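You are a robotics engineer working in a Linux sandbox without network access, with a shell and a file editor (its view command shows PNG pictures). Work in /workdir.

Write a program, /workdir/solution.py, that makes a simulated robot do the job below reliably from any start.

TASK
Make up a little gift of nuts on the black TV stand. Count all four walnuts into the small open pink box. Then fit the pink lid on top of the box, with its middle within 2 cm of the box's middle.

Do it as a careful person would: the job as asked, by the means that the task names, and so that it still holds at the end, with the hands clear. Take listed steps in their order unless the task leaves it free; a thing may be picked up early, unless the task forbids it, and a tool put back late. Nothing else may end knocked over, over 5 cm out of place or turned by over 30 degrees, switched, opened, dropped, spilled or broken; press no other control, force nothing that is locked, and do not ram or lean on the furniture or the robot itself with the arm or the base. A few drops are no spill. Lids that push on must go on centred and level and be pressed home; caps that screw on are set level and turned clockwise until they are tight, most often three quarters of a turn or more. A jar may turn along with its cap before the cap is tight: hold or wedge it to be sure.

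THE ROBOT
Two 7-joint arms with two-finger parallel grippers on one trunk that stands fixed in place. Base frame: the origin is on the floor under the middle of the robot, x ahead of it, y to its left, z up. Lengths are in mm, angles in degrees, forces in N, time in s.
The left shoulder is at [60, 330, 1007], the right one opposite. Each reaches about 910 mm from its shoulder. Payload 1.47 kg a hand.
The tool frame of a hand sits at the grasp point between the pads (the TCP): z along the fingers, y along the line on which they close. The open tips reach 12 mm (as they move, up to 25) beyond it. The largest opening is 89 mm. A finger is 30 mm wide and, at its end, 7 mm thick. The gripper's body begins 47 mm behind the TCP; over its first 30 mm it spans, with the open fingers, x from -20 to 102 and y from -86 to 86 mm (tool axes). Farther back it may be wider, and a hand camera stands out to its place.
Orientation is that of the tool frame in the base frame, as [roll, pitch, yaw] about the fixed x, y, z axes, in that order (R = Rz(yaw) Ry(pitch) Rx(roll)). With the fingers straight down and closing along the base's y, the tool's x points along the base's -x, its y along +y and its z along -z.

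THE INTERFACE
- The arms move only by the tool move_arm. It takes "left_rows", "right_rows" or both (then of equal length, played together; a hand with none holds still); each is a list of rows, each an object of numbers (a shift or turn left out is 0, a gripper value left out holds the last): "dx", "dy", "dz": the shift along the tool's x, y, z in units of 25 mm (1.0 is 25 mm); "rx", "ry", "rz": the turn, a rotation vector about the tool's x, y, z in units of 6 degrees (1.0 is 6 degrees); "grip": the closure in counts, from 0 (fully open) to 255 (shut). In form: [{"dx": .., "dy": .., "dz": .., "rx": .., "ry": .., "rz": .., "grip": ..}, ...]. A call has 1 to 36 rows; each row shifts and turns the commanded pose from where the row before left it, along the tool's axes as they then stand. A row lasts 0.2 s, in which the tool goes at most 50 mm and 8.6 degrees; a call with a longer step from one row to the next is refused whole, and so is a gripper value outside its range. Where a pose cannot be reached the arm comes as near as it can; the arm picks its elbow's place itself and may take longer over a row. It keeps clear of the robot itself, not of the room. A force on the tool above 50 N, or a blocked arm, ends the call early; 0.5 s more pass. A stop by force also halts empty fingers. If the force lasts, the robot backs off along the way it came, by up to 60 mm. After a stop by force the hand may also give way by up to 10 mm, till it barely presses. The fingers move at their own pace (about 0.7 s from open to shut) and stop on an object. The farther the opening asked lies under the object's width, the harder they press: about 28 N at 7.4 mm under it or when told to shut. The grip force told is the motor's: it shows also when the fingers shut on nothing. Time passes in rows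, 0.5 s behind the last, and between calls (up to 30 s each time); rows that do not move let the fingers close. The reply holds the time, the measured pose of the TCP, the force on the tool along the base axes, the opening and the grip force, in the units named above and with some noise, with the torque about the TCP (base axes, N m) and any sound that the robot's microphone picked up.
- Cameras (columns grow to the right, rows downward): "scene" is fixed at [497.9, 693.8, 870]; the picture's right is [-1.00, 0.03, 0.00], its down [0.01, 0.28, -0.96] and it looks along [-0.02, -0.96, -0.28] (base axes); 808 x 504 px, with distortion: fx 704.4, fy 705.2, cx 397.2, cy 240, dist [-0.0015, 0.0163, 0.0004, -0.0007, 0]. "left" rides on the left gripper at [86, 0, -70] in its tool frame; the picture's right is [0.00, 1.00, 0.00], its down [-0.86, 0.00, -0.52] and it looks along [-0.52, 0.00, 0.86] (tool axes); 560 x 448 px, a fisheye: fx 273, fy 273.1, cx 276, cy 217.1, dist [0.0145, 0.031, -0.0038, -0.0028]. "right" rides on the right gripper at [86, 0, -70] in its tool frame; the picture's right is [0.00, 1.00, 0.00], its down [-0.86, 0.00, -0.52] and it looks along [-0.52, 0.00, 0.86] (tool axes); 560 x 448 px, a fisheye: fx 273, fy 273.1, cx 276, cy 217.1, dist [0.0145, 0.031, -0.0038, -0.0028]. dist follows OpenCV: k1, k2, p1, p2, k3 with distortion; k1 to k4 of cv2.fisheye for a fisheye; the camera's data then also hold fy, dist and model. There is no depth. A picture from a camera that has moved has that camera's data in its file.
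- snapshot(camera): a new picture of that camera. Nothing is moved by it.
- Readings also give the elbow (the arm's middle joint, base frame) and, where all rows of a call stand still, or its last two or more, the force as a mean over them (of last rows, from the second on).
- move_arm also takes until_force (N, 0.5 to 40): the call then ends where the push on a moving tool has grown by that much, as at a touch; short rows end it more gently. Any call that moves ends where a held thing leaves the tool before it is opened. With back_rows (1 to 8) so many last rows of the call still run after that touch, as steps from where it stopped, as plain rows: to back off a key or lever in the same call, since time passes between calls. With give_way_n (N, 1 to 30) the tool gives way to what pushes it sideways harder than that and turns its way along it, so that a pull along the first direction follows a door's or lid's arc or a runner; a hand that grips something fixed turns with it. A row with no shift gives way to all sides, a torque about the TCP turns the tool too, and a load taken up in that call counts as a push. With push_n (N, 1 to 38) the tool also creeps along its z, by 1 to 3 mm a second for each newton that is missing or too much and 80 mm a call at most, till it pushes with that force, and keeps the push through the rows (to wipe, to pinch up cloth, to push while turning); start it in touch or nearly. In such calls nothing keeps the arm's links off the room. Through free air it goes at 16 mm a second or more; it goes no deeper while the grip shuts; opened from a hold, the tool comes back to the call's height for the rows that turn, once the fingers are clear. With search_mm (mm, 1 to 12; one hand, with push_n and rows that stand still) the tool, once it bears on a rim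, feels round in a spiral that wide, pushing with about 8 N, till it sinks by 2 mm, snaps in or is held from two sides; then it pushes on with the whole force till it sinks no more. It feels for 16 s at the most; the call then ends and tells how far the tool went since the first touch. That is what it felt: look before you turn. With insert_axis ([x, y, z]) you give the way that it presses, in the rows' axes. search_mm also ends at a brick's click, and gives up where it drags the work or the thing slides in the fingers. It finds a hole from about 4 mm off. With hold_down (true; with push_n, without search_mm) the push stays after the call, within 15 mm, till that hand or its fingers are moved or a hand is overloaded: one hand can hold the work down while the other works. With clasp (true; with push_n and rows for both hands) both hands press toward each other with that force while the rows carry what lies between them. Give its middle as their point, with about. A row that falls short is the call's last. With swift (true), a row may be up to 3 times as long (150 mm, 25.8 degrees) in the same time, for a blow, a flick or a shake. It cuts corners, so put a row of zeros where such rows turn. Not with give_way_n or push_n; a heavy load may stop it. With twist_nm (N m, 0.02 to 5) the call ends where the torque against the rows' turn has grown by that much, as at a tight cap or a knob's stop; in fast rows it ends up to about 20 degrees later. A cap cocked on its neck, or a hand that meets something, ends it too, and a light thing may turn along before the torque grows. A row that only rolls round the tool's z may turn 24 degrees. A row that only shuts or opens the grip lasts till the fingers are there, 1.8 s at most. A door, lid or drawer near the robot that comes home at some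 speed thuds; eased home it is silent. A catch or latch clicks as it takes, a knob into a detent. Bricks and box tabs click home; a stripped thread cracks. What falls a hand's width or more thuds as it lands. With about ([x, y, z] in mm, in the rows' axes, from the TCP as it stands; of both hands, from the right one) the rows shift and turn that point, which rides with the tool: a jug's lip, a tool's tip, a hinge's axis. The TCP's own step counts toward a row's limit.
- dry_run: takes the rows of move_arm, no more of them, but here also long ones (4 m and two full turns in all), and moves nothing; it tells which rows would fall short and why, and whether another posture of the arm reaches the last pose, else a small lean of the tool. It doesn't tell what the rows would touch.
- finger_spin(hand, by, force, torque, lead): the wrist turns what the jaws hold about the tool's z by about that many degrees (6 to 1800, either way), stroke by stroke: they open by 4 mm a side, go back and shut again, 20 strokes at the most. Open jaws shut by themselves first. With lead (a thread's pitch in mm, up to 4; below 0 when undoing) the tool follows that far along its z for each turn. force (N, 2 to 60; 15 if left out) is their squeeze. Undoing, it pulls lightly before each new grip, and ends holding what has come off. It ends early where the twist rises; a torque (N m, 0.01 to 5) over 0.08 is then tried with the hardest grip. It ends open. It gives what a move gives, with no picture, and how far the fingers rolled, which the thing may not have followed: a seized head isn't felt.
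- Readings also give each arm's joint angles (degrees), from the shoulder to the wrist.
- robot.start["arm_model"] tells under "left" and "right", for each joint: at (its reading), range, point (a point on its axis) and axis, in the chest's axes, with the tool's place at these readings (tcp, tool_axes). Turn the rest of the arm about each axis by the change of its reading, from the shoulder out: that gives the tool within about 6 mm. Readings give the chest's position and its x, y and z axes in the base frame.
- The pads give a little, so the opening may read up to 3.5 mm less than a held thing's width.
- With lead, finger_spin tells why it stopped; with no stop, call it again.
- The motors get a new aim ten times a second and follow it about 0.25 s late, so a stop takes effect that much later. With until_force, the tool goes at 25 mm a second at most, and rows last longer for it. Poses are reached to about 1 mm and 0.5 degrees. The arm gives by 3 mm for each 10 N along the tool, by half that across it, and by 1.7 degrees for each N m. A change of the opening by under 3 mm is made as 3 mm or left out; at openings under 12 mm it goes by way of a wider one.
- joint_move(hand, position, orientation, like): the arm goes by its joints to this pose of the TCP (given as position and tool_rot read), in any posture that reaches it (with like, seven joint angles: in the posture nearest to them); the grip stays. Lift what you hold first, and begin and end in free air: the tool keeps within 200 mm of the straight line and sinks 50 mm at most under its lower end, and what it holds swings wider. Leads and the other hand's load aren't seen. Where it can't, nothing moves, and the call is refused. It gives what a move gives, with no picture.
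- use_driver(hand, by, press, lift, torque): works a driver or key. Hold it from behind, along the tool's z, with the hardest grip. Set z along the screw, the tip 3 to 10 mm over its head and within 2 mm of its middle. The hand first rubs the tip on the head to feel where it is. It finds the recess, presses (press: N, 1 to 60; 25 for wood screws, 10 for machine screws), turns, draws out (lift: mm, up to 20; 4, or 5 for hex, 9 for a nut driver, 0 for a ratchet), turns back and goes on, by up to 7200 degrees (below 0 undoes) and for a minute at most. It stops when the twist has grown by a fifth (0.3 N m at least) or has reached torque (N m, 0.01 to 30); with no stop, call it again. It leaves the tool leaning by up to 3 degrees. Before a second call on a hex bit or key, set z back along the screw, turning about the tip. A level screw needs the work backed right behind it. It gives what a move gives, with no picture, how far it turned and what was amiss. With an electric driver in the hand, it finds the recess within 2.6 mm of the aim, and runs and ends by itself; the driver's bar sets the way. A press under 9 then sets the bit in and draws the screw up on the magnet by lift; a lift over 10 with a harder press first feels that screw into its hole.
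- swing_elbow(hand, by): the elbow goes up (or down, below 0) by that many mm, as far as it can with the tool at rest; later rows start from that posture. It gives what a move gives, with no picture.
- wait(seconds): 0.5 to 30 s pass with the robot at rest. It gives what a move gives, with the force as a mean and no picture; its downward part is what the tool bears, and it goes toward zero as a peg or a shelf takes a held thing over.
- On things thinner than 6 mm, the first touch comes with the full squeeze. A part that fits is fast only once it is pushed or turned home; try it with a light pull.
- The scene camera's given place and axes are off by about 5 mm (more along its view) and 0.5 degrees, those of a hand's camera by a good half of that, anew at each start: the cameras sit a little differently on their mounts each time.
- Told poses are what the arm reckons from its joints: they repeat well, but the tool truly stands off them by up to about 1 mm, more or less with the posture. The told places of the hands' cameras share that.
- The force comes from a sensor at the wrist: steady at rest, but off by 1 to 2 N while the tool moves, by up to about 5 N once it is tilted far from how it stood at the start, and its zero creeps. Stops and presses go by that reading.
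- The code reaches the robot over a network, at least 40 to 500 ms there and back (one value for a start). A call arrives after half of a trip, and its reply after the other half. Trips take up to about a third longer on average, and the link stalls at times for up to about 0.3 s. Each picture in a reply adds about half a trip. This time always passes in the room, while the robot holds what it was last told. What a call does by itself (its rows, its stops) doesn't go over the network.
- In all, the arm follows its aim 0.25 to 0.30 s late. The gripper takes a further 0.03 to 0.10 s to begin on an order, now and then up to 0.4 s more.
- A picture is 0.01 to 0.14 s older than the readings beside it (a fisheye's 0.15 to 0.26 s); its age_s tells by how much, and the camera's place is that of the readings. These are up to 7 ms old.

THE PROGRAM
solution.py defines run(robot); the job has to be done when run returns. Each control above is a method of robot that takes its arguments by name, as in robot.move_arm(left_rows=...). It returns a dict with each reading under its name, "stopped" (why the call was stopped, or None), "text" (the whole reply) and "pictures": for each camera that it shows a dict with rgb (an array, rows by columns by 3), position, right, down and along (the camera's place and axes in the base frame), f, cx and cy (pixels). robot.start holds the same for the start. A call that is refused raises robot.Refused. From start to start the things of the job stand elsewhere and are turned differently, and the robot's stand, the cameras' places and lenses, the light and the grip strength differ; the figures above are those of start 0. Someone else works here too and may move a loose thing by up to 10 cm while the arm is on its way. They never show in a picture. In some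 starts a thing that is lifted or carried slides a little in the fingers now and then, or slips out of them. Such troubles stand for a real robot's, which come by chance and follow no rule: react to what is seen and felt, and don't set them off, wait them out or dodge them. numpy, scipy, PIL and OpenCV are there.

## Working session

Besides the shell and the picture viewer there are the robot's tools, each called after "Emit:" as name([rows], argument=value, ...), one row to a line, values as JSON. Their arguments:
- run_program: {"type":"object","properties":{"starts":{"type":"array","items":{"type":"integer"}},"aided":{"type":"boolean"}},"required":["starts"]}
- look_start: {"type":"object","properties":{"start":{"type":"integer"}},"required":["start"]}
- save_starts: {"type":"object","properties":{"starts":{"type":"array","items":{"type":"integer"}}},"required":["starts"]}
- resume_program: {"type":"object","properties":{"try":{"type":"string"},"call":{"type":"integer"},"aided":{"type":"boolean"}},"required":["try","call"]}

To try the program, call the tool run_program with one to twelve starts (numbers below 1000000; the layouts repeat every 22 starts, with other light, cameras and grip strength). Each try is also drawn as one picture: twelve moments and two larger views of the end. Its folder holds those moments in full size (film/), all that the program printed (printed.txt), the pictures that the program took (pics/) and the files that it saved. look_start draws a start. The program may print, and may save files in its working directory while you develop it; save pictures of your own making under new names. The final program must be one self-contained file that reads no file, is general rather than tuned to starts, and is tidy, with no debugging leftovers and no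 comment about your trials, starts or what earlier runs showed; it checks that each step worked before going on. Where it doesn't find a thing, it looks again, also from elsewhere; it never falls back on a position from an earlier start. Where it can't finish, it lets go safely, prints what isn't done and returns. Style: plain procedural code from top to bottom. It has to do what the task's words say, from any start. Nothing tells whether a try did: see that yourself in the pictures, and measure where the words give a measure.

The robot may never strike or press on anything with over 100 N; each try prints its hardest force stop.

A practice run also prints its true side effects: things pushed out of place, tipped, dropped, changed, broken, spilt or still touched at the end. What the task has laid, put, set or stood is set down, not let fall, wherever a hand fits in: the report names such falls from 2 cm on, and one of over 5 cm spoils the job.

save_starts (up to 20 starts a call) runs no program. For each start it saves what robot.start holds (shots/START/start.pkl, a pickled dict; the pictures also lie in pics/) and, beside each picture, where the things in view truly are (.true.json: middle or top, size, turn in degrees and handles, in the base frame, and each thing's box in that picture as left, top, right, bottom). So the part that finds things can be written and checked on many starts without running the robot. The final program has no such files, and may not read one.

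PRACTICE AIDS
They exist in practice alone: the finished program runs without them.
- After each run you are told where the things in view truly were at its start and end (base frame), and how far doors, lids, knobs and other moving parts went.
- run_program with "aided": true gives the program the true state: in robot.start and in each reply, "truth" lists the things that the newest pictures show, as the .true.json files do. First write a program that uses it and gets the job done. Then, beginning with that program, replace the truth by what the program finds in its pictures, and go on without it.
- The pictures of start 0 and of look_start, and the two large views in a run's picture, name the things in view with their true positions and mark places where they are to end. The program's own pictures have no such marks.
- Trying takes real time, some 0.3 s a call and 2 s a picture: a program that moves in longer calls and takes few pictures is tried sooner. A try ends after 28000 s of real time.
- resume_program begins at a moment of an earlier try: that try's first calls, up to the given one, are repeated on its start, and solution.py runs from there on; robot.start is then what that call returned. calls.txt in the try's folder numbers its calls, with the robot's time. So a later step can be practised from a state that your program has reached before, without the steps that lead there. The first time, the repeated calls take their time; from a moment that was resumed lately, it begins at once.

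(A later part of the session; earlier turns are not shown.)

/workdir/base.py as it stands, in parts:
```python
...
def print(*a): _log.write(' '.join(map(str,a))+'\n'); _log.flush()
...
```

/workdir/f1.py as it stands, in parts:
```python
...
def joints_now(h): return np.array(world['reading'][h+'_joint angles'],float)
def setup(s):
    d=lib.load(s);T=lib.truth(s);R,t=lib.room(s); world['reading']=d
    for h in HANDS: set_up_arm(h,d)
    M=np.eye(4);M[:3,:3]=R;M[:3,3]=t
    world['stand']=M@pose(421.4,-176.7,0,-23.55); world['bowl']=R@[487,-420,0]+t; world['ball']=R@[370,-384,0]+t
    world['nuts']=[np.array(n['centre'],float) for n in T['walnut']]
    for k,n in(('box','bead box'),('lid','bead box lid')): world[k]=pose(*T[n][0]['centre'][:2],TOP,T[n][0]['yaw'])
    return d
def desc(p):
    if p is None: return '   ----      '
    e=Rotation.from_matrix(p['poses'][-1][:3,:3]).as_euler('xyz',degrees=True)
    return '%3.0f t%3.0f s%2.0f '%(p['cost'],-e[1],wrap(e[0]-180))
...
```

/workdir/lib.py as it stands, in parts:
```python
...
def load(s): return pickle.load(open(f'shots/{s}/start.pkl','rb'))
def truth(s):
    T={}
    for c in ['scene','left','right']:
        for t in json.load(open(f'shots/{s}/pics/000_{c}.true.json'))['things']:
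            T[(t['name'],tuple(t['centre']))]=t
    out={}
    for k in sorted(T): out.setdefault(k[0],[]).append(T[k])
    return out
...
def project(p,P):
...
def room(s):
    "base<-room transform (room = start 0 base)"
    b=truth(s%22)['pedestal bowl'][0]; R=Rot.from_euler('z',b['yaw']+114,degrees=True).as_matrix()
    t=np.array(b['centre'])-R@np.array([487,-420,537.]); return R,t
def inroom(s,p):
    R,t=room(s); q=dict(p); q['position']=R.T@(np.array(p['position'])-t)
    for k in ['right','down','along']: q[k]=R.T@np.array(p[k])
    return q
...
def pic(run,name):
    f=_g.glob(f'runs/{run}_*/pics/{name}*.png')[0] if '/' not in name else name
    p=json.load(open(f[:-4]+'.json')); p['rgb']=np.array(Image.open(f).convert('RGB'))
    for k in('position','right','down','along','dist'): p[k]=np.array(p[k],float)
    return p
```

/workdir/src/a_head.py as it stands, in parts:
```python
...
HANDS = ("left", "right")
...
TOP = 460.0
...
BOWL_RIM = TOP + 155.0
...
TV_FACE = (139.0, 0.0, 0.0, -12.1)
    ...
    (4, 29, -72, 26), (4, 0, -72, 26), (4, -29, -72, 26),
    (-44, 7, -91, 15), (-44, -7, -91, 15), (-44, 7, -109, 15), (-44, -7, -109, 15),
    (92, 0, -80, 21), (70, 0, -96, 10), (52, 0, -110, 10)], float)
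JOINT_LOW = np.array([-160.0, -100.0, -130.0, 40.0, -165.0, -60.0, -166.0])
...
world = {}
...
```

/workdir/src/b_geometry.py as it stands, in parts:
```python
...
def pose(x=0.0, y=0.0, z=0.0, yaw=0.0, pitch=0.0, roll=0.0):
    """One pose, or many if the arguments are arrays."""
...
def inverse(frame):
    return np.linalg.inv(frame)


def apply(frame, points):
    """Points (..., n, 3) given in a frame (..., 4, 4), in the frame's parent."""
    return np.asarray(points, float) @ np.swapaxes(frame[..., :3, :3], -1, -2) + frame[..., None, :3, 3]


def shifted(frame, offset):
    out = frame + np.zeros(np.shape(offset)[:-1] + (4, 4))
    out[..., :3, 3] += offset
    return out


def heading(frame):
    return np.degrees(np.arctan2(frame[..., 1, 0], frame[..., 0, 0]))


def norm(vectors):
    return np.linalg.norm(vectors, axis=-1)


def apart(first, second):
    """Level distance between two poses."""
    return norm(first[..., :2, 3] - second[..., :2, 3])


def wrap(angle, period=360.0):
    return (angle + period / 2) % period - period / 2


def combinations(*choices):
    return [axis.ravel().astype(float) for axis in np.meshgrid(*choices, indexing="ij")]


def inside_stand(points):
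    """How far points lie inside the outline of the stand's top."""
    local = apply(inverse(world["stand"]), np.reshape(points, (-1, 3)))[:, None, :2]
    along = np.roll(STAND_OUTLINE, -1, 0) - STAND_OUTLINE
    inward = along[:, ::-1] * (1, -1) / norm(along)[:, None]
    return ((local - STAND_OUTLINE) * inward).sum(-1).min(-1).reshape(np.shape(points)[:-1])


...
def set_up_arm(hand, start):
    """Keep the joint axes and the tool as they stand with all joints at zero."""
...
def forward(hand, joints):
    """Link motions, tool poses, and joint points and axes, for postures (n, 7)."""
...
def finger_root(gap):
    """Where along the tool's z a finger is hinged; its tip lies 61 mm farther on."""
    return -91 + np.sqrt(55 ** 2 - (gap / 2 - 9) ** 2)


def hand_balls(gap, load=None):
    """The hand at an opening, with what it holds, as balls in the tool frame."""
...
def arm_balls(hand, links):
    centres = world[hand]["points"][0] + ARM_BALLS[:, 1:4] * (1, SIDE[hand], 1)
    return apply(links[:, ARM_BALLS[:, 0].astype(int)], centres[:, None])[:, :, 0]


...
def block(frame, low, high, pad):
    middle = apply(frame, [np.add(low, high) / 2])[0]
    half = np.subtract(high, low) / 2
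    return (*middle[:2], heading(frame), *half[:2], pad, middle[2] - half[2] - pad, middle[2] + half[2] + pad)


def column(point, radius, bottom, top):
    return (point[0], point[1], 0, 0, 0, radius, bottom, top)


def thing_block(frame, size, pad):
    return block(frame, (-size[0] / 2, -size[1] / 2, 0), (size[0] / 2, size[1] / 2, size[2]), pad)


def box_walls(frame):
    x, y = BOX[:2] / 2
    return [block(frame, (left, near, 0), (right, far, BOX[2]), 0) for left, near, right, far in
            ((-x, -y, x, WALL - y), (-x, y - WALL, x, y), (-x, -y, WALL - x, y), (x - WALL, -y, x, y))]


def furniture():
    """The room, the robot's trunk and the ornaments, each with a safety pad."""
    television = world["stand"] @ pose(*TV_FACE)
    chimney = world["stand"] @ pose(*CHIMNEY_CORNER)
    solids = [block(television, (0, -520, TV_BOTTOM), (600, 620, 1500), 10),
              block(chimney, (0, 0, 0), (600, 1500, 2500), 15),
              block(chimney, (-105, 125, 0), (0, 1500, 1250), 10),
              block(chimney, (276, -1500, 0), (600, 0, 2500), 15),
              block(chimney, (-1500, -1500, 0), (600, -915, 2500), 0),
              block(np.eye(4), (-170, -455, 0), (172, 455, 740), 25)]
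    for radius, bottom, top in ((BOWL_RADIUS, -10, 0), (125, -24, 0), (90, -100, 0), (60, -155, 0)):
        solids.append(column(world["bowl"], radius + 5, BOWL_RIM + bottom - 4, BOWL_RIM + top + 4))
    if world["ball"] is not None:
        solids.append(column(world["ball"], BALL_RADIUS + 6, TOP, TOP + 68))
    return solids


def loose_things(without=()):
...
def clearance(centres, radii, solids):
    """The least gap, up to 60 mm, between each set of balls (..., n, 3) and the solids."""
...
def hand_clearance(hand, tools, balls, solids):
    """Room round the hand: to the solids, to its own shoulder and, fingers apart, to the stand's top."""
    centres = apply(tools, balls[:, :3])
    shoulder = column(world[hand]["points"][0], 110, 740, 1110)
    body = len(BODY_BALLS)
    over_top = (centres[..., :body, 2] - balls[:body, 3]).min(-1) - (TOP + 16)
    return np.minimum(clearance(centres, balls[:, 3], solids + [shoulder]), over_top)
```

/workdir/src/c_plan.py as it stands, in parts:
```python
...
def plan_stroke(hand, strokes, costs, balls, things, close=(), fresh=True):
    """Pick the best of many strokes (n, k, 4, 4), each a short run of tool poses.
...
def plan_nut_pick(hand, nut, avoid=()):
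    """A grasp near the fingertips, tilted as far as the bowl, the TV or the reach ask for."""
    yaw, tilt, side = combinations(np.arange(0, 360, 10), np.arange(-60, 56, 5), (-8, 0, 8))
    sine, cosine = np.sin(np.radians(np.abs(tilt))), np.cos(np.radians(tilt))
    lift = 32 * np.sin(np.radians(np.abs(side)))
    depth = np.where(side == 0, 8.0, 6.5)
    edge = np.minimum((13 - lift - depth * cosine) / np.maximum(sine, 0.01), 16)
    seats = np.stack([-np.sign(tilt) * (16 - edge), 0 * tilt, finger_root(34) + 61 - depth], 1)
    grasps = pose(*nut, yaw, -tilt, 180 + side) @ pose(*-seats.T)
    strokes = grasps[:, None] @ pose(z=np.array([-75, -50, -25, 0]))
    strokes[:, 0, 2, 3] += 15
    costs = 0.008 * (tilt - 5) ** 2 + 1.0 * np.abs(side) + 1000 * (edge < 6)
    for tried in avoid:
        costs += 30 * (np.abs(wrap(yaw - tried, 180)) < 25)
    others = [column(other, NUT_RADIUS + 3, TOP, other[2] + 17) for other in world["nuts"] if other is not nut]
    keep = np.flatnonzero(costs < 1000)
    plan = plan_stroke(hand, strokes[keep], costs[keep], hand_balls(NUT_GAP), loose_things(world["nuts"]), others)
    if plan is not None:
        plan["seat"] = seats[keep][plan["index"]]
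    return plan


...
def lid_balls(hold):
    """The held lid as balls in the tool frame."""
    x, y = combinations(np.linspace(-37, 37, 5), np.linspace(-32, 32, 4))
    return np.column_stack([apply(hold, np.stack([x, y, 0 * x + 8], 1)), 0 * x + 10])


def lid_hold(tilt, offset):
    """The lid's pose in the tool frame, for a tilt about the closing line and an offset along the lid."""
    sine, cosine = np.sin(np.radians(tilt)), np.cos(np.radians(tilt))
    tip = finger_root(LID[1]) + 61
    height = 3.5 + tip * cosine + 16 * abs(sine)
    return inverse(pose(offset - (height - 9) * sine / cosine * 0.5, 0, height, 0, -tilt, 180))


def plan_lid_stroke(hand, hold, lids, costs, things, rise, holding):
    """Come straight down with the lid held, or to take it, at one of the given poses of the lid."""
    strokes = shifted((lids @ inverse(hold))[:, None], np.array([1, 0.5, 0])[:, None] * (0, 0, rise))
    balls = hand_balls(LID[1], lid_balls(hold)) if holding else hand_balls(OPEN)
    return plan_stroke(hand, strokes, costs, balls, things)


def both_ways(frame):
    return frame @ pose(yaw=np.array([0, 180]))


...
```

```bash
cd /workdir && cat > f2.py <<'E'
from f1 import *
names='tv chim mantel back curtain trunk b1 b2 b3 b4 ball'.split()
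for s in range(40):
    d=setup(s); R,t=lib.room(s)
    for h in HANDS:
        links,tool,_,_=forward(h,joints_now(h)[None]); hb=hand_balls(OPEN); C=np.vstack([arm_balls(h,links)[0],apply(tool[0],hb[:,:3])]); r=np.r_[ARM_BALLS[:,4],hb[:,3]]
        for n,so in zip(names,furniture()):
            c=clearance(C[:,None],r[:,None],[so]); i=c.argmin()
            if c[i]<5: print(s,h,n,c[i].round(),'ball',i,r[i],'room',(R.T@(C[i]-t)).round(),joints_now(h).round())
E
python f2.py
```

```text
1 left mantel -2.0 ball 10 48.0 room [ 508.  416. 1278.] [  58.  -10.  -31.  156.  -10.   33. -144.]
2 left chim -15.0 ball 10 48.0 room [ 617.  329. 1212.] [ -17.   25.   36.  128.  -27.   34. -141.]
2 left mantel -82.0 ball 9 48.0 room [ 594.  379. 1226.] [ -17.   25.   36.  128.  -27.   34. -141.]
5 left mantel -1.0 ball 10 48.0 room [ 507.  414. 1279.] [  58.  -10.  -30.  155.   -9.   34. -144.]
7 left mantel -49.0 ball 10 48.0 room [ 569.  341. 1258.] [  -8.   14.   28.  132.  -11.   36. -152.]
8 right tv -3.0 ball 72 9.0 room [ 231. -650.  891.] [-49. -18.  -6. 163.  -3.  34. 128.]
9 left tv 2.0 ball 34 15.0 room [690.  10. 930.] [ -31.   26.   40.  115.  -23.   47. -158.]
9 left chim -4.0 ball 10 48.0 room [ 606.  336. 1231.] [ -31.   26.   40.  115.  -23.   47. -158.]
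9 left mantel -68.0 ball 9 48.0 room [ 570.  380. 1231.] [ -31.   26.   40.  115.  -23.   47. -158.]
13 right tv -2.0 ball 34 15.0 room [ 409. -388.  958.] [ -20.   38.   45.   95.  -31.   59. -145.]
16 left mantel -2.0 ball 10 48.0 room [ 513.  438. 1288.] [  59.  -16.  -30.  152.  -12.   42. -142.]
17 left mantel -1.0 ball 10 48.0 room [ 505.  381. 1275.] [  47.  -12.  -23.  160.   -9.   31. -148.]
18 left mantel -17.0 ball 10 48.0 room [ 525.  412. 1278.] [  60.  -20.  -34.  156.  -17.   42. -140.]
19 left mantel -42.0 ball 9 48.0 room [ 548.  358. 1265.] [ -13.   13.   28.  138.  -12.   31. -155.]
20 left mantel -8.0 ball 10 48.0 room [ 510.  374. 1264.] [  50.   -9.  -28.  164.  -10.   24. -149.]
22 left chim -19.0 ball 17 40.0 room [ 635.  205. 1067.] [  -8.   49.   41.   81.  -34.   62. -141.]
23 left mantel 4.0 ball 10 48.0 room [ 499.  378. 1258.] [  21.   -0.    5.  161.    0.   19. -154.]
25 left mantel -61.0 ball 10 48.0 room [ 564.  418. 1213.] [  83.  -32.  -74.  153.  -44.   46. -134.]
25 right curtain -64.0 ball 72 9.0 room [ -72. -744.  944.] [-19.  36. -19.  84.  13.  62. 139.]
27 left chim -4.0 ball 10 48.0 room [ 607.  377. 1214.] [ -36.   20.   52.  144.  -36.   28. -133.]
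27 left mantel -84.0 ball 10 48.0 room [ 607.  377. 1214.] [ -36.   20.   52.  144.  -36.   28. -133.]
28 left mantel -13.0 ball 9 48.0 room [ 516.  345. 1206.] [-30.  30.  52. 132. 139. -36.  53.]
30 left chim -6.0 ball 20 46.0 room [ 628.  185. 1096.] [ -20.   36.   42.   96.  -28.   59. -148.]
32 right tv -1.0 ball 35 15.0 room [ 272. -577.  891.] [-50. -10.  -5. 165.  -2.  26. 127.]
34 left mantel -25.0 ball 9 48.0 room [ 528.  353. 1242.] [ -16.   20.   30.  137.  -21.   27. -149.]
38 left chim -9.0 ball 10 48.0 room [ 611.  326. 1255.] [ -13.   23.   33.  110.  -16.   51. -152.]
38 left mantel -58.0 ball 7 48.0 room [ 561.  419. 1242.] [ -13.   23.   33.  110.  -16.   51. -152.]
39 left mantel -25.0 ball 9 48.0 room [ 529.  355. 1268.] [  -6.   10.   26.  147.  -10.   25. -152.]
```

```bash
cd /workdir && cat > t13.py <<'E'
from lib import *
import glob
P=[inroom(s,load(s)['pictures']['scene']) for s in (5,25)]
fs=sorted(glob.glob('runs/00[34]*/pics/*_left.png'))
c=[]
for f in fs:
    p=inroom(11,pic('',f)); uv=project(p,np.array([620,450,1100.]))
    if 30<uv[0]<530 and 20<uv[1]<330: c.append((f,p)); print(f,uv.round(),p['position'].round())
P+= [p for f,p in c[:4]]
ims=[]
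for p in P:
    im=(255*(p['rgb']/255)**.7).astype(np.uint8).copy()
    def line(a,b,col):
        u=project(p,np.linspace(a,b,80)); u=u[(abs(u)<2000).all(1)]
        cv2.polylines(im,[u.astype(np.int32)],False,col,1)
    for (x,y,z0,z1,col) in((560,350,0,1050,(0,255,0)),(620,400,1050,1200,(0,0,255)),(665,225,0,1500,(255,0,0))):
        line((x,y,z0),(x,y,z1),col);line((x,y,z1),(x,1200,z1),col);line((x,y,z1),(665,y,z1),col)
    ims.append(cv2.resize(im,(int(im.shape[1]*600/im.shape[0]),600)))
W=max(sum(i.shape[1] for i in ims[k:k+2]) for k in range(0,len(ims),2))
Image.fromarray(np.vstack([np.pad(np.hstack(ims[k:k+2]),((0,0),(0,W-sum(i.shape[1] for i in ims[k:k+2])),(0,0))) for k in range(0,len(ims),2)])).save('m1.png')
E
python t13.py
```

```text
(no output)
```

View /workdir/m1.png

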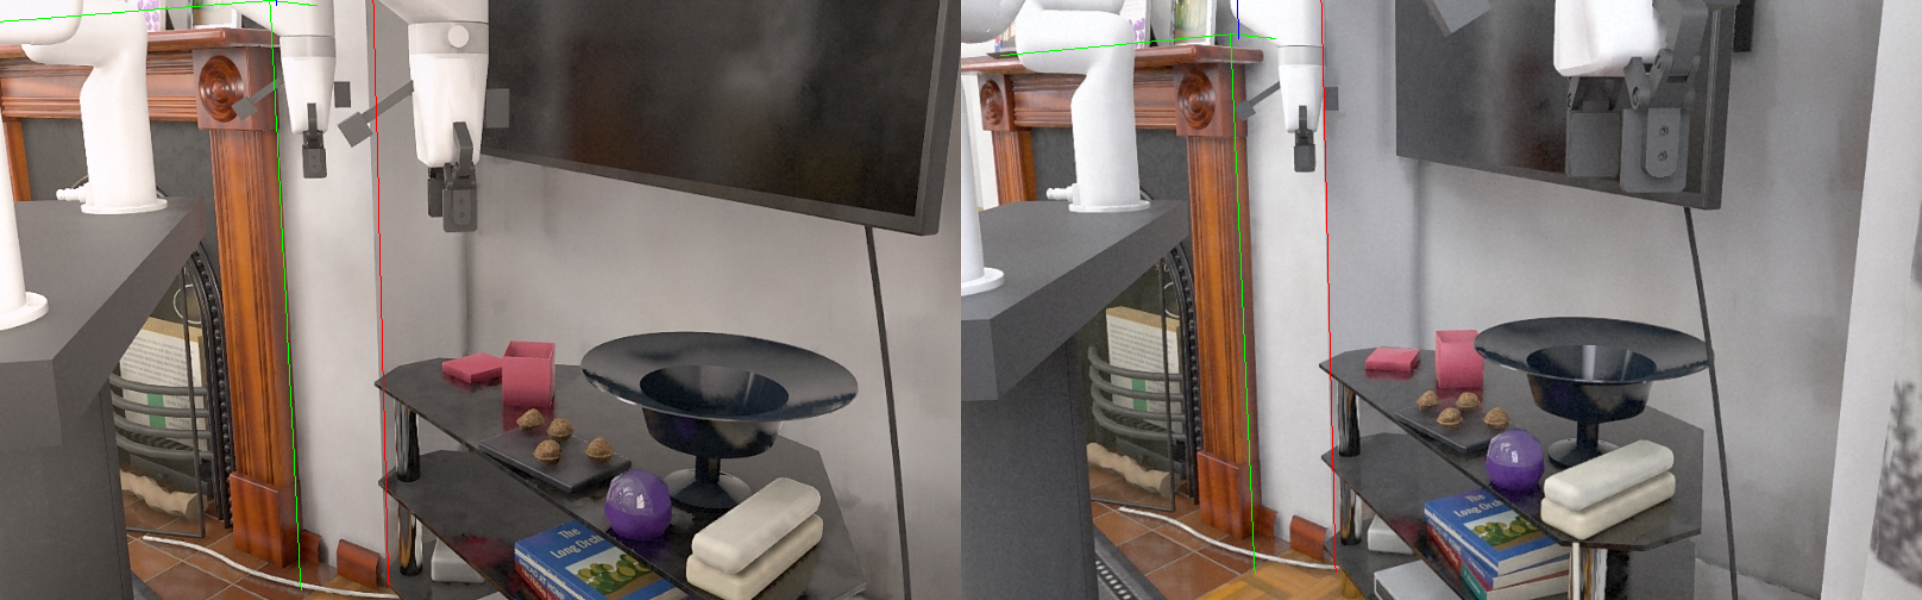

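```bash
cd /workdir && python - <<'E'
import re
s=open('src/a_head.py').read()
s=s.replace("""    (-44, 7, -91, 15), (-44, -7, -91, 15), (-44, 7, -109, 15), (-44, -7, -109, 15),
    (92, 0, -80, 21), (70, 0, -96, 10), (52, 0, -110, 10)], float)""","""    (92, 6, -80, 17.5), (92, -6, -80, 17.5), (70, 0, -96, 10), (52, 0, -110, 10)]
    + [(-49, y, z, 7) for y in (-10, 0, 10) for z in (-88, -100, -112)], float)""")
open('src/a_head.py','w').write(s)
s=open('src/b_geometry.py').read()
s=s.replace("""block(chimney, (-105, 125, 0), (0, 1500, 1250), 10),""","""block(chimney, (-105, 125, 0), (0, 1500, 1030), 15),
              block(chimney, (-85, 225, 0), (0, 1500, 1200), 15),""").replace("-915","-965")
s=s.replace("radius + 5, BOWL_RIM + bottom - 4, BOWL_RIM + top + 4","radius + 3, BOWL_RIM + bottom - 2, BOWL_RIM + top + 3").replace("(TOP + 16)","(TOP + 14)")
open('src/b_geometry.py','w').write(s)
s=open('src/c_plan.py').read()
s=s.replace("np.arange(0, 360, 10), np.arange(-60, 56, 5), (-8, 0, 8))","np.arange(0, 360, 10), np.r_[-50:-36:2, -35:71:5], (-8, 0, 8))")
open('src/c_plan.py','w').write(s)
E
cat > f3.py <<'E'
from f1 import *
for s in map(int,sys.argv[1:]):
    d=setup(s); n=min(world['nuts'],key=lambda n:norm((n-world['bowl'])[:2])); world['nuts']=[n]
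    tv=inverse(world['stand']@pose(*TV_FACE))
    print(s,'box',(tv@world['box'])[:2,3].round(),heading(tv@world['box']).round(),'lid',(tv@world['lid'])[:2,3].round(),heading(tv@world['lid']).round(),'sh',apply(tv,[world[h]['points'][0] for h in HANDS])[:,:2].round().tolist(),'nut',[desc(plan_nut_pick(h,n)) for h in HANDS])
    world['nuts']=[]
    for h in HANDS:
      for off in(0,20):
        a=b=''
        for t in(-20,-10,0,10,20,30,38,46,54,62):
            hold=lid_hold(t,-off*np.sign(t+.1))
            take=plan_lid_stroke(h,hold,both_ways(world['lid']),np.zeros(2),loose_things([world['lid']]),70,False)
            lay=plan_lid_stroke(h,hold,both_ways(shifted(world['box'],(0,0,68))),np.zeros(2),[],35,True)
            a+='%4.0f'%take['cost'] if take else '   -'; b+='%4.0f'%lay['cost'] if lay else '   -'
        print('  ',h[0],off,'take',a,'   lay',b)
E
python f3.py 0 2 3 7 10 16 21 1
```

```text
0 box [-107.  184.] -171.0 lid [-21. 301.] 72.0 sh [[-725.0, 172.0], [-340.0, -364.0]] nut [' 74 t-44 s 0 ', ' 47 t-44 s 0 ']
   l 0 take    -   -   -   -   -   -   -   -   -   -    lay    7   4   5   7  12   7   8  11  17   -
   l 20 take    -   -   -   -   -   -   -   -   -   -    lay    8   5   6   8  12   8   8  13  19   -
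   r 0 take    -   -   -   -   -   -   -   -   -   -    lay    7   6   7  10  11  12  12  12  13  15
   r 20 take    -   -   -   -   -   -   -   -   -   -    lay    7   6   8  10  11  12  12  12  13  15
2 box [ 79. 237.] 62.0 lid [-45. 181.] -126.0 sh [[-563.0, 486.0], [-670.0, -165.0]] nut ['   ----      ', ' 48 t-44 s 0 ']
   l 0 take    7  12   -  16  10  12  15  23   -   -    lay    -   -   -   -   -   -   -   -   -   -
   l 20 take    6   7  40   9  10  12  16  25   -   -    lay    -   -   -   -   -   -   -   -   -   -
   r 0 take    -   -   -   -   -  24  27  27  44   -    lay    -   -   -   -   -   -   -   -   -   -
   r 20 take   23   -   -   -  18  19  19  22  41   -    lay    -   -   -   -   -   -   -   -   -   -
3 box [  0. 167.] 79.0 lid [-82. 291.] 64.0 sh [[-544.0, 376.0], [-651.0, -275.0]] nut [' 59 t-44 s 0 ', ' 50 t-44 s 0 ']
   l 0 take   19  10  10  12  23  44   -   -   -   -    lay    -   -   -   -   -   -   -  61   -   -
   l 20 take    -  32  14  34   -   -   -   -  39  44    lay    -   -   -   -   -   -   -  59   -   -
   r 0 take    -   -   -   -   -   -   -   -   -   -    lay    -   -   -   -   -   -   -   -   -   -
   r 20 take    -   -   -   -   -   -   -   -   -   -    lay    -   -   -   -   -   -   -   -   -   -
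7 box [-163.  279.] 36.0 lid [ 64. 225.] 47.0 sh [[-562.0, 487.0], [-669.0, -165.0]] nut ['   ----      ', ' 49 t-44 s 0 ']
   l 0 take    -   -   -   -   -   -   -   -   -   -    lay   13  11  12  13  15  17  19  20  51   -
   l 20 take    -   -   -   -   -   -   -   -   -   -    lay   13  11  12  14  15  18  19  19  39   -
   r 0 take    -   -   -   -   -   -   -   -   -   -    lay    7   7  16   8  11  11   9   9  14  25
   r 20 take    -   -   -   -   -   -   -   -   -   -    lay    8   6  10   8  12  10   9   9  17  30
10 box [-136.  291.] 178.0 lid [  5. 230.] 149.0 sh [[-725.0, 172.0], [-340.0, -364.0]] nut [' 75 t-44 s 0 ', ' 48 t-44 s 0 ']
   l 0 take    -   -   -   -   -   -   -   -   -   -    lay   15   7   6   8  12   7   7   7  13  22
   l 20 take    -   -   -   -   -   -   -   -   -   -    lay   14  13   6   9  11   7   7   8  15  23
   r 0 take    -   -   -   -   -   -   -   -   -   -    lay   15  17   -  20  19  21  25   -   -   -
   r 20 take    -   -   -   -   -   -   -   -   -   -    lay   15  15   -  19  18  20  24   -   -   -
16 box [ 10. 109.] -102.0 lid [-56. 228.] -136.0 sh [[-562.0, 486.0], [-670.0, -165.0]] nut ['   ----      ', ' 49 t-44 s 0 ']
   l 0 take    -   -  40   -   -   -  33  25  22  44    lay    -   -   -   -   -   -   -   -   -   -
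   l 20 take   29   -   -   -  32  21  16  12  17  44    lay    -   -   -   -   -   -   -   -   -   -
   r 0 take    -   -   -   -   -   -  52   -   -   -    lay    -   -   -   -   -   -   -   -   -   -
   r 20 take   54   -   -   -  46  36  24  22   -   -    lay    -   -   -   -   -   -   -  55   -   -
21 box [-83. 176.] 52.0 lid [ 29. 259.] 46.0 sh [[-713.0, 242.0], [-329.0, -294.0]] nut ['   ----      ', ' 54 t-44 s 0 ']
   l 0 take    -   -   -   -   -   -   -   -   -   -    lay    5   4   4   7   9  10  11  12  13  16
   l 20 take    -   -   -   -   -   -   -   -   -   -    lay    5   4   7   8   9  10  11  12  13  16
   r 0 take    -   -   -   -   -   -   -   -   -   -    lay   14  12  13  17  11  12  15  21   -   -
   r 20 take    -   -   -   -   -   -   -   -   -   -    lay   14  12  11  17  11  11  17  23   -   -
1 box [-127.  281.] 38.0 lid [ 18. 244.] 130.0 sh [[-563.0, 486.0], [-670.0, -165.0]] nut ['   ----      ', ' 49 t-44 s 0 ']
   l 0 take    -   -   -   -   -  20  29   -   -   -    lay   12  11   8  10  13  14  16  15  19  21
   l 20 take    -   -   -   -   -  32   -   -   -   -    lay   11  11  10  11  13  14  15  14  19  21
   r 0 take    -   -   -   -   -   -   -   -   -   -    lay    7  21   -  13   9  13   9   9  12  22
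   r 20 take    -   -   -   -   -   -   -   -   -   -    lay    7  11   -   8  10  11   9   9  13  23
```

```bash
cd /workdir && python - <<'E'
s=open('src/c_plan.py').read()
s=s[:s.index('def plan_lid_stroke')]+'''def both_ways(frames):
    return (np.reshape(frames, (-1, 1, 4, 4)) @ pose(yaw=np.array([0, 180]))).reshape(-1, 4, 4)


def plan_lid_take(hand, hold, lids, costs):
    """Come down with open fingers on the lid, lying at one of the given poses."""
    grasps = lids @ inverse(hold)
    back = grasps[:, :3, 2] * -0.5 + (0, 0, 0.5)
    strokes = shifted(grasps[:, None], back[:, None] * np.array([70, 35, 0])[:, None])
    boxed = world["lid"][2, 3] > RIM - 30
    things = loose_things([world["lid"], world["box"]])
    return plan_stroke(hand, strokes, costs, hand_balls(OPEN), things, [thing_block(world["box"], BOX, 3 - 3 * boxed)])


def plan_lid_lay(hand, hold, boxes, costs):
    """Bring the held lid over the box, standing at one of the given poses, and down onto it."""
    lids = boxes[:, None] @ pose(x=np.array([-55, 0, 0]), z=BOX[2] + np.array([20, 16, -8]))
    things = loose_things([world["box"], world["lid"]])
    return plan_stroke(hand, lids @ inverse(hold), costs, hand_balls(LID[1], lid_balls(hold)), things)


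def lid_holds():
    """The ways to hold the lid, with their costs, the plainest first."""
    tilts, offsets = combinations((0, 10, 20, 29, 37, 45, 53, -10, -20), (0, 18))
    costs = 0.008 * tilts ** 2 + 0.8 * offsets + 0.5 * np.maximum(-tilts, 0)
    return [(costs[i], lid_hold(tilts[i], -np.copysign(offsets[i], tilts[i]))) for i in np.argsort(costs)]


def lay_plans(boxes, costs):
    """Every hand and hold that can lay the lid on the box at one of the given poses, the best first."""
    plans = []
    for hand in HANDS:
        for cost, hold in lid_holds():
            plan = plan_lid_lay(hand, hold, both_ways(boxes), np.repeat(costs, 2) + cost)
            if plan is not None:
                plans.append(dict(plan, hand=hand, hold=hold, box=boxes[plan["index"] // 2]))
    return sorted(plans, key=lambda plan: plan["cost"])


def slide_path(source, targets, steps):
    """Poses along straight slides from a source to each target: (n, steps, 4, 4)."""
    share = np.linspace(0, 1, steps)
    turn = wrap(heading(targets) - heading(source), 180)[:, None] * share
    way = (targets[:, None, :3, 3] - source[:3, 3]) * share[:, None]
    return shifted(source @ pose(yaw=turn), way)


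def free_slides(name, size, targets):
    """Whether the box or lid can slide to each target, staying on the stand and clear of the rest."""
    x, y = combinations(np.linspace(-0.5, 0.5, 5), np.linspace(-0.5, 0.5, 5))
    points = apply(slide_path(world[name], targets, 6), np.stack([x * size[0], y * size[1], 0 * x + 8], 1))
    room = clearance(points, 0, loose_things([world[name]]) + furniture() + [column(world["tray"], 105, 0, RIM)])
    on_top = inside_stand(points).min(-1)
    return ((room.min(1) >= np.minimum(room[:, 0] - 2, 8)) & (on_top.min(1) >= np.minimum(on_top[:, 0] - 2, 8)))


def plan_lid_drag(hand, target):
    """Set two fingertips on the lid's top and slide it to the target."""
    yaw, tilt, offset = combinations(np.arange(0, 360, 15), (0, 15, 25, 35, 45, 55, -15), (0, -14))
    corner = np.stack([-16 * np.sign(tilt), 0 * tilt, 0 * tilt + finger_root(36) + 61], 1)
    touch = pose(yaw=yaw) @ pose(offset, 0, LID[2], 0, -tilt, 180) @ pose(*-corner.T)
    strokes = slide_path(world["lid"], target[None], 4)[:, [0, 0, 1, 2, 3, 3]] @ touch[:, None]
    strokes[:, [0, -1], 2, 3] += 40
    costs = 0.008 * tilt ** 2 + 0.6 * np.abs(offset)
    return plan_stroke(hand, strokes, costs, hand_balls(36), loose_things([world["lid"]]))


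def plan_box_slide(hand, target):
    """Pinch one of the box's walls and slide the box to the target."""
    yaw, side, tilt, offset = combinations((0, 90, 180, 270), (-1, 1), (0, 15, 25, 35, 45, -15), (0, -10, 10))
    wall = (np.where(yaw % 180 == 0, BOX[1], BOX[0]) - WALL) / 2
    pinch = pose(yaw=yaw) @ pose(offset, side * wall, BOX[2] - 8, 0, -tilt, 180) @ pose(z=-12)
    strokes = slide_path(world["box"], target[None], 3)[:, [0, 0, 1, 2, 2]] @ pinch[:, None]
    balls = hand_balls(26)
    fits = clearance(apply(strokes[:, 1], balls[:, :3]), balls[:, 3], box_walls(world["box"])) > 2
    strokes[:, [0, -1], 2, 3] += 45
    costs = 0.008 * tilt ** 2 + 0.5 * np.abs(offset)
    return plan_stroke(hand, strokes[fits], costs[fits], balls, loose_things([world["box"]]))


def plan_press(hand, x=0.0, y=0.0):
    """Bring the nearly shut fingertips straight down on a spot of the lid on the box."""
    yaw, tilt = combinations(np.arange(0, 360, 15), (0, 10, 20, 28, 36, 44, 52, -15))
    corner = np.stack([-16 * np.sign(tilt), 0 * tilt, 0 * tilt + finger_root(16) + 61], 1)
    touch = world["box"] @ pose(x, y, LID_HOME + LID[2] - TOP, yaw, -tilt, 180) @ pose(*-corner.T)
    strokes = shifted(touch[:, None], np.array([(0, 0, 36), (0, 0, 0)]))
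    return plan_stroke(hand, strokes, 0.012 * tilt ** 2, hand_balls(16), loose_things([world["box"], world["lid"]]))


def best_of(planner, *arguments):
    """The cheaper of the two hands' plans."""
    plans = [dict(plan, hand=hand) for hand in HANDS for plan in [planner(hand, *arguments)] if plan is not None]
    return min(plans, key=lambda plan: plan["cost"], default=None)


def plan_better_box_place():
    """A small slide of the box, within its allowance, to where the lid can be laid on it."""
    x, y, yaw = combinations(np.arange(-36, 37, 12), np.arange(-36, 37, 12), (-22, -11, 0, 11, 22))
    targets = shifted(world["box_home"] @ pose(yaw=yaw), np.stack([x, y, 0 * x], 1))
    keep = (np.hypot(x, y) < 38) & free_slides("box", BOX, targets)
    if not keep.any():
        return None
    costs = 0.5 * apart(targets, world["box"]) + 0.4 * np.abs(wrap(heading(targets) - heading(world["box"]), 180))
    for lay in lay_plans(targets[keep], costs[keep])[:4]:
        slide = best_of(plan_box_slide, lay["box"])
        if slide is not None:
            return dict(slide, target=lay["box"], lay=lay)
    return None


def plan_better_lid_place(lays):
    """A drag of the lid to where it can be taken in a hold that suits one of the lays."""
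    x, y, yaw = combinations(np.arange(-150, 151, 25), np.arange(-150, 151, 25), np.arange(-90, 90, 15))
    targets = shifted(world["lid"] @ pose(yaw=yaw), np.stack([x, y, 0 * x], 1))
    keep = free_slides("lid", LID, targets)
    targets, costs = targets[keep], (0.25 * np.hypot(x, y) + 0.2 * np.abs(yaw))[keep]
    takes = []
    for lay in lays[:5]:
        take = plan_lid_take(lay["hand"], lay["hold"], both_ways(targets), np.repeat(costs, 2))
        if take is not None:
            takes.append((take["cost"] + lay["cost"], take["index"] // 2))
    for _, index in sorted(takes):
        drag = best_of(plan_lid_drag, targets[index])
        if drag is not None:
            return dict(drag, target=targets[index])
    return None


'''
open('src/c_plan.py','w').write(s)
E
cat > f4.py <<'E'
from f1 import *
def study(tag):
    t0=time.time(); tv=inverse(world['stand']@pose(*TV_FACE))
    o='%s box %s %.0f lid %s %.0f :'%(tag,(tv@world['box'])[:2,3].round(),wrap(heading(tv@world['box']),180),(tv@world['lid'])[:2,3].round(),wrap(heading(tv@world['lid']),180))
    world['tray']=np.mean(world['nuts'],0); world['box_home']=world['box']; world['nuts']=[]
    lays=lay_plans(world['box'][None],np.zeros(1))
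    o+=' lay %s'%('%.0f'%lays[0]['cost'] if lays else '-')
    if not lays or lays[0]['cost']>55:
        p=plan_better_box_place()
        if p is None: o+=' NOSLIDE'
        else:
            o+=' slide %s %.0f d%.0f r%.0f -> %.0f'%(p['hand'][0],p['cost'],apart(p['target'],world['box']),wrap(heading(p['target'])-heading(world['box'])),p['lay']['cost']); world['box']=p['target']; lays=lay_plans(world['box'][None],np.zeros(1))
    r=best_of(plan_nut_release,np.array([0,0,16.6]),34,np.array([0,12])); o+=' rel %s'%(r and '%s %.0f'%(r['hand'][0],apply(r['poses'][-1],[[0,0,16.6]])[0,2]-479))
    if not lays: return o+' FAIL'
    def direct():
        c=[(l['cost']+t['cost']) for l in lays for t in [plan_lid_take(l['hand'],l['hold'],both_ways(world['lid']),np.zeros(2))] if t]
        return min(c,default=None)
    c=direct(); o+=' direct %s'%(c and round(c))
    if c is None:
        p=plan_better_lid_place(lays)
        if p is None: o+=' NODRAG FAIL'
        else:
            o+=' drag %s %.0f d%.0f r%.0f'%(p['hand'][0],p['cost'],apart(p['target'],world['lid']),wrap(heading(p['target'])-heading(world['lid']))); world['lid']=p['target']; c=direct(); o+=' -> %s'%(c and round(c))
    p=best_of(plan_press); o+=' press '+desc(p)
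    return o+' %.0fs'%(time.time()-t0)
if __name__=='__main__':
    for s in range(22): setup(s); print(study(s),flush=True)
E
python f4.py
```

```text
0 box [-107.  184.] 9 lid [-21. 301.] 72 : lay 6 rel l 19 direct None drag l 37 d90 r0 -> 12 press   3 t -0 s-0  3s
1 box [-127.  281.] 38 lid [ 18. 244.] -50 : lay 10 rel l 19 direct 36 press   6 t -0 s 0  2s
2 box [ 79. 237.] 62 lid [-45. 181.] 54 : lay - slide l 46 d0 r-22 -> 51 rel l 45 direct 64 press  33 t 44 s 0  1s
3 box [  0. 167.] 79 lid [-82. 291.] 64 : lay 67 slide l 15 d0 r-22 -> 32 rel l 25 direct 35 press  18 t 28 s 0  3s
4 box [-121.  144.] -38 lid [ 26. 194.] -42 : lay 9 rel l 19 direct 33 press   5 t -0 s 0  2s
5 box [ -6. 172.] 60 lid [-38. 309.] 18 : lay 29 rel l 25 direct 42 press  18 t 20 s 0  1s
6 box [-116.  164.] 15 lid [ 19. 262.] -9 : lay 9 rel l 19 direct 30 press   6 t -0 s 0  2s
7 box [-163.  279.] 36 lid [ 64. 225.] 47 : lay 9 rel l 19 direct None drag l 37 d100 r-15 -> 24 press   8 t 10 s 0  3s
8 box [ 13. 294.] 59 lid [-124.  293.] -43 : lay 30 rel l 39 direct 86 press  23 t 28 s 0  1s
9 box [-86. 155.] -7 lid [-10. 296.] 67 : lay 8 rel l 19 direct 31 press   5 t -0 s 0  2s
10 box [-136.  291.] -2 lid [  5. 230.] -31 : lay 6 rel l 19 direct None drag r 37 d56 r0 -> 26 press   4 t -0 s 0  3s
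11 box [-80. 129.] 8 lid [-124.  248.] 5 : lay 9 rel l 19 direct 21 press   4 t -0 s-0  2s
12 box [-113.  245.] 57 lid [ 35. 209.] 12 : lay 7 rel l 19 direct 33 press   6 t -0 s 0  2s
13 box [ 11. 123.] -64 lid [-49. 275.] -33 : lay 32 rel l 25 direct 77 press  16 t 28 s 0  1s
14 box [-130.  187.] 17 lid [  0. 260.] 66 : lay 7 rel l 19 direct 42 press   5 t -0 s-0  2s
15 box [  8. 291.] 13 lid [-132.  217.] -30 : lay 18 rel l 32 direct 29 press  22 t 28 s 0  2s
16 box [ 10. 109.] 78 lid [-56. 228.] 44 : lay - slide r 20 d0 r-22 -> 36 rel l 25 direct 57 press  19 t 28 s 0  3s
17 box [-130.  209.] 86 lid [-34. 277.] 34 : lay 7 rel l 19 direct 22 press   6 t -0 s-0  2s
18 box [ -6. 198.] -62 lid [-117.  266.] 76 : lay 24 rel l 25 direct 63 press  19 t 28 s 0  1s
19 box [ 12. 114.] 42 lid [-122.  116.] -49 : lay 20 rel l 32 direct 29 press  21 t 28 s 0  2s
20 box [-128.  283.] -67 lid [ 55. 180.] -19 : lay 9 rel l 19 direct 58 press   8 t -0 s-0  2s
21 box [-83. 176.] 52 lid [ 29. 259.] 46 : lay 7 rel l 19 direct None drag r 35 d90 r0 -> 21 press   3 t -0 s-0  3s
```

```bash
cd /workdir && cat > src/d_vision.py <<'E'
# ---------------------------------------------------------------- cameras

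def make_view(name, picture):
    """A picture with its camera, its colour maps and a mask of what the robot itself does not hide."""
    frame = np.eye(4)
    axes = np.array([picture["right"], picture["down"], picture["along"]], float)
    frame[:3, :3] = Rotation.from_matrix(axes.T).as_matrix()
    frame[:3, 3] = picture["position"]
    rgb = cv2.GaussianBlur(np.asarray(picture["rgb"], np.float32), (0, 0), 0.7)
    red, green, blue = np.moveaxis(rgb, -1, 0)
    view = {"name": name, "frame": frame, "rgb": rgb, "fisheye": picture["model"] == "fisheye",
            "focal": np.array([picture["f"], picture["fy"]], float), "dist": np.array(picture["dist"], float),
            "centre": np.array([picture["cx"], picture["cy"]], float)}
    hue = (green - blue) / np.maximum(red - np.minimum(green, blue), 1)
    view["pink"] = (red > 1.35 * green + 6) & (red > 1.15 * blue) & (hue < 0.06) & (red > 55)
    view["tan"] = (red > 1.3 * blue + 6) & (hue > 0.2) & (hue < 0.85) & (red > 45)
    view["purple"] = (blue > 1.45 * green + 6) & (red > 1.12 * green) & (blue > red)
    view["free"] = free_mask(view)
    return view


def camera_frame(view, mount=None):
    if view["name"] not in HANDS:
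        return view["frame"]
    return view["frame"] @ pose(*(world[view["name"]]["mount"] if mount is None else mount))


def project(view, points, mount=None):
    """Pixels of points (..., 3); points behind the camera land outside the picture."""
    frame = camera_frame(view, mount)
    local = (np.asarray(points, float) - frame[:3, 3]) @ frame[:3, :3]
    k = view["dist"]
    if view["fisheye"]:
        off = norm(local[..., :2]) + 1e-9
        angle = np.minimum(np.arctan2(off, local[..., 2]), 1.6)
        flat = local[..., :2] * (angle * np.polyval([k[3], k[2], k[1], k[0], 1], angle ** 2) / off)[..., None]
    else:
        flat = np.clip(local[..., :2] / np.maximum(local[..., 2:], 1e-3), -1.2, 1.2)
        squared = (flat ** 2).sum(-1, keepdims=True)
        tangent = np.array([k[3], k[2]])
        flat = (flat * (np.polyval([k[4], k[1], k[0], 1], squared) + 2 * (flat @ tangent)[..., None])
                + tangent * squared)
    return view["centre"] + view["focal"] * flat


def sight_lines(view, pixels):
    """Unit directions of the rays through pixels (n, 2)."""
    pixels = np.asarray(pixels, float).reshape(-1, 1, 2)
    matrix = np.diag([*view["focal"], 1.0])
    matrix[:2, 2] = view["centre"]
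    undistort = cv2.fisheye.undistortPoints if view["fisheye"] else cv2.undistortPoints
    flat = undistort(pixels, matrix, view["dist"][:4 if view["fisheye"] else 5]).reshape(-1, 2)
    rays = np.column_stack([flat, np.ones(len(flat))]) @ camera_frame(view)[:3, :3].T
    return rays / norm(rays)[:, None]


def at_height(eye, ray, height):
    return eye + ray * (height - eye[2]) / min(ray[2], -1e-3)


def sample(image, pixels):
    """The image's values at pixels (..., 2), zero outside it."""
    flat = np.reshape(pixels, (-1, 2)).astype(np.float32)
    grid = np.vstack([flat, np.zeros((1024 - len(flat) % 1024, 2), np.float32)]).reshape(-1, 1024, 2)
    values = cv2.remap(np.asarray(image, np.float32), grid, None, cv2.INTER_LINEAR)
    return values.reshape(-1, *image.shape[2:])[:len(flat)].reshape(np.shape(pixels)[:-1] + image.shape[2:])


def free_mask(view):
    free = np.ones(view["rgb"].shape[:2], np.uint8)
    if view["fisheye"]:
        rows, columns = np.indices(free.shape)
        free[np.hypot(columns - view["centre"][0], rows - view["centre"][1]) > 1.05 * view["focal"][0]] = 0
    eye = camera_frame(view)[:3, 3]
    ring = np.linspace(0, 2 * np.pi, 12, endpoint=False)[:, None]
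    for hand in HANDS:
        links, tool, _, _ = forward(hand, joints_now(hand)[None])
        balls = hand_balls(gap_now(hand), world[hand]["load"])
        centres = np.vstack([arm_balls(hand, links)[0], apply(tool[0], balls[:, :3])])
        for centre, radius in zip(centres, np.concatenate([ARM_BALLS[:, 4], balls[:, 3]]) + 4):
            way = centre - eye
            if norm(way) > 1.2 * radius and way @ view["frame"][:3, 2] > 0:
                across = np.linalg.svd(way[None])[2][1:] * radius / np.sqrt(1 - (radius / norm(way)) ** 2)
                outline = project(view, centre + np.cos(ring) * across[0] + np.sin(ring) * across[1])
                cv2.fillPoly(free, [outline.astype(np.int32)], 0)
    return free


# ---------------------------------------------------------------- finding the furniture

def match_outline(views, height, outline, headings, middle, span, step):
    """Where a level outline best follows the pictures' edges. Returns its pose and a score."""
    half = int(norm(outline).max() / step) + 3
    reach_px = int(span / step)
    ticks = np.arange(-half - reach_px, half + reach_px + 1) * step
    x, y = np.meshgrid(middle[0] + ticks, middle[1] + ticks)
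    plane = np.stack([x, y, 0 * x + height], -1)
    edges = np.zeros(x.shape + (2,), np.float32)
    for view in views:
        pixels = project(view, plane)
        light = cv2.GaussianBlur(np.log(sample(view["rgb"], pixels).max(-1) + 12), (0, 0), 1.1)
        slope = cv2.Sobel(light, cv2.CV_32F, 1, 0) + 1j * cv2.Sobel(light, cv2.CV_32F, 0, 1)
        line = slope ** 2 / (np.abs(slope) + 1e-6) / (np.abs(slope) + 0.4)
        free = cv2.erode((sample(view["free"], pixels) > 0.99).astype(np.uint8), np.ones((7, 7)))
        edges += np.dstack([line.real, line.imag]) * free[..., None]
    best = (-np.inf, None)
    for angle in headings:
        corners = outline @ pose(yaw=angle)[:2, :2].T / step + half
        pattern = np.zeros((2 * half + 1, 2 * half + 1, 2), np.float32)
        for first, second in zip(corners, np.roll(corners, -1, 0)):
            across = 2 * np.arctan2(*(second - first)[::-1]) + np.pi
            ends = [tuple(np.round(16 * corner).astype(int).tolist()) for corner in (first, second)]
            cv2.line(pattern, *ends, (np.cos(across), np.sin(across)), 1, cv2.LINE_8, 4)
        scores = cv2.matchTemplate(edges, pattern, cv2.TM_CCORR) / (pattern ** 2).sum()
        _, score, _, (i, j) = cv2.minMaxLoc(scores)
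        if score > best[0]:
            best = (score, pose(middle[0] + (i - reach_px) * step, middle[1] + (j - reach_px) * step, 0, angle))
    return best[1], best[0]


def find_stand(views):
    middle = np.array([184.0, 0.0])
    frame, _ = match_outline(views, TOP, STAND_OUTLINE - middle, np.arange(-90, 90, 2.0), (600, 0), 600, 7.0)
    turns = heading(frame) + np.arange(-2.5, 2.6, 0.25)
    frame, score = match_outline(views, TOP, STAND_OUTLINE - middle, turns, frame[:2, 3], 20, 2.0)
    return frame @ pose(*-middle), score


def find_bowl(views):
    turn = np.linspace(0, 2 * np.pi, 48, endpoint=False)
    circle = (BOWL_RADIUS - 2) * np.stack([np.cos(turn), np.sin(turn)], 1)
    frame, _ = match_outline(views, BOWL_RIM, circle, [0], apply(world["stand"], [(184, 0, 0)])[0], 380, 4.0)
    frame, score = match_outline(views, BOWL_RIM, circle, [0], frame[:2, 3], 12, 2.0)
    return frame[:3, 3], score


def find_ball(views):
    """The paperweight, or None if no picture shows it."""
    found = []
    for view in views:
        count, _, stats, middles = cv2.connectedComponentsWithStats(view["purple"].astype(np.uint8))
        for i in np.flatnonzero(stats[1:count, cv2.CC_STAT_AREA] > 80) + 1:
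            eye = camera_frame(view)[:3, 3]
            point = at_height(eye, sight_lines(view, middles[i])[0], TOP + 31)
            whole = np.pi * (BALL_RADIUS * view["focal"][0] / norm(point - eye)) ** 2
            if inside_stand(point) > 0:
                found.append((min(stats[i, cv2.CC_STAT_AREA] / whole, 0.9) / norm(point - eye), point))
    return max(found, key=lambda item: item[0])[1] if found else None


E
cat > vlib.py <<'E'
import sys,time,lib,numpy as np
from PIL import Image
for f in('a_head','b_geometry','c_plan','d_vision'): exec(open(f'src/{f}.py').read())
def joints_now(h): return np.array(world['reading'][h+'_joint angles'],float)
def gap_now(h): return world['reading'][h+'_finger_gap']
def begin(s):
    d=lib.load(s); world['reading']=d
    for h in HANDS: set_up_arm(h,d)
    R,t=lib.room(s); M=np.eye(4);M[:3,:3]=R;M[:3,3]=t
    T=lib.truth(s); tr={'stand':M@pose(421.4,-176.7,0,-23.55),'bowl':R@[487,-420,0]+t,'ball':R@[370,-384,491]+t,'nuts':[np.array(n['centre'],float) for n in T['walnut']]}
    for k,n in(('box','bead box'),('lid','bead box lid'),('tablet','tablet case')): tr[k]=pose(*T[n][0]['centre'][:2],TOP,T[n][0]['yaw'])
    return [make_view(c,d['pictures'][c]) for c in('scene','left','right')],tr
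E
cat > v1.py <<'E'
from vlib import *
np.set_printoptions(suppress=True,precision=1)
for s in range(40):
    t0=time.time(); V,tr=begin(s); f,sc=find_stand(V); world['stand']=f; e=inverse(tr['stand'])@f
    b,sb=find_bowl(V); p=find_ball(V); A=inverse(tr['stand'])[:3,:3]
    tb,st=match_outline(V,TOP+12,np.array([(85,55),(85,-55),(-85,-55),(-85,55.)]),np.arange(0,180,4),np.mean(tr['nuts'],0),70,2.)
    print(s,'stand',e[:2,3],'%.1f %.2f'%(heading(e),sc),'bowl',(A@(b-tr['bowl']))[:2],'%.2f'%sb,'ball',None if p is None else (A@(p-tr['ball']))[:2],'tab %.0f %.0f %.2f'%(apart(tb,tr['tablet']),wrap(heading(tb)-heading(tr['tablet']),180),st),'%.1fs'%(time.time()-t0))
E
python v1.py
```

```text
0 stand [-1.9  3.9] -0.7 0.90 bowl [3.7 1.6] 0.94 ball [-1.9  2.2] tab 0 2 1.04 1.0s
1 stand [-5.5 -3.3] -1.0 0.97 bowl [-10.4   0.9] 0.76 ball [-9.6 12.7] tab 6 1 1.10 1.0s
2 stand [0.7 4.7] -0.2 1.00 bowl [-4.5  5. ] 1.37 ball [ 0.7 18.3] tab 4 1 1.29 1.1s
3 stand [-2.3 -9.7] -0.7 0.79 bowl [14.3 -4.6] 0.59 ball [-1.9  0.5] tab 1 1 0.93 1.1s
4 stand [-3.4  3.7] 0.3 0.91 bowl [-4.9  4.1] 1.05 ball [-3.5  3.2] tab 6 1 0.84 1.0s
5 stand [-8.5  0. ] -1.0 0.74 bowl [-3.  -2.1] 0.95 ball [-0.8  1.2] tab 18 -3 0.64 1.0s
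6 stand [-1.1  6.3] -0.5 1.04 bowl [-1.5  1.7] 1.11 ball [-0.2 -1.5] tab 3 1 1.09 1.1s
7 stand [-1.3  5.5] -1.2 0.87 bowl [-9.1  1.4] 1.05 ball [-8.4  6.9] tab 4 1 1.57 1.0sTraceback (most recent call last):
  File "/workdir/v1.py", line 4, in <module>
    t0=time.time(); V,tr=begin(s); f,sc=find_stand(V); world['stand']=f; e=inverse(tr['stand'])@f
                         ~~~~~^^^
  File "/workdir/vlib.py", line 11, in begin
    for k,n in(('box','bead box'),('lid','bead box lid'),('tablet','tablet case')): tr[k]=pose(*T[n][0]['centre'][:2],TOP,T[n][0]['yaw'])
                                                                                                ~^^^
KeyError: 'tablet case'
```

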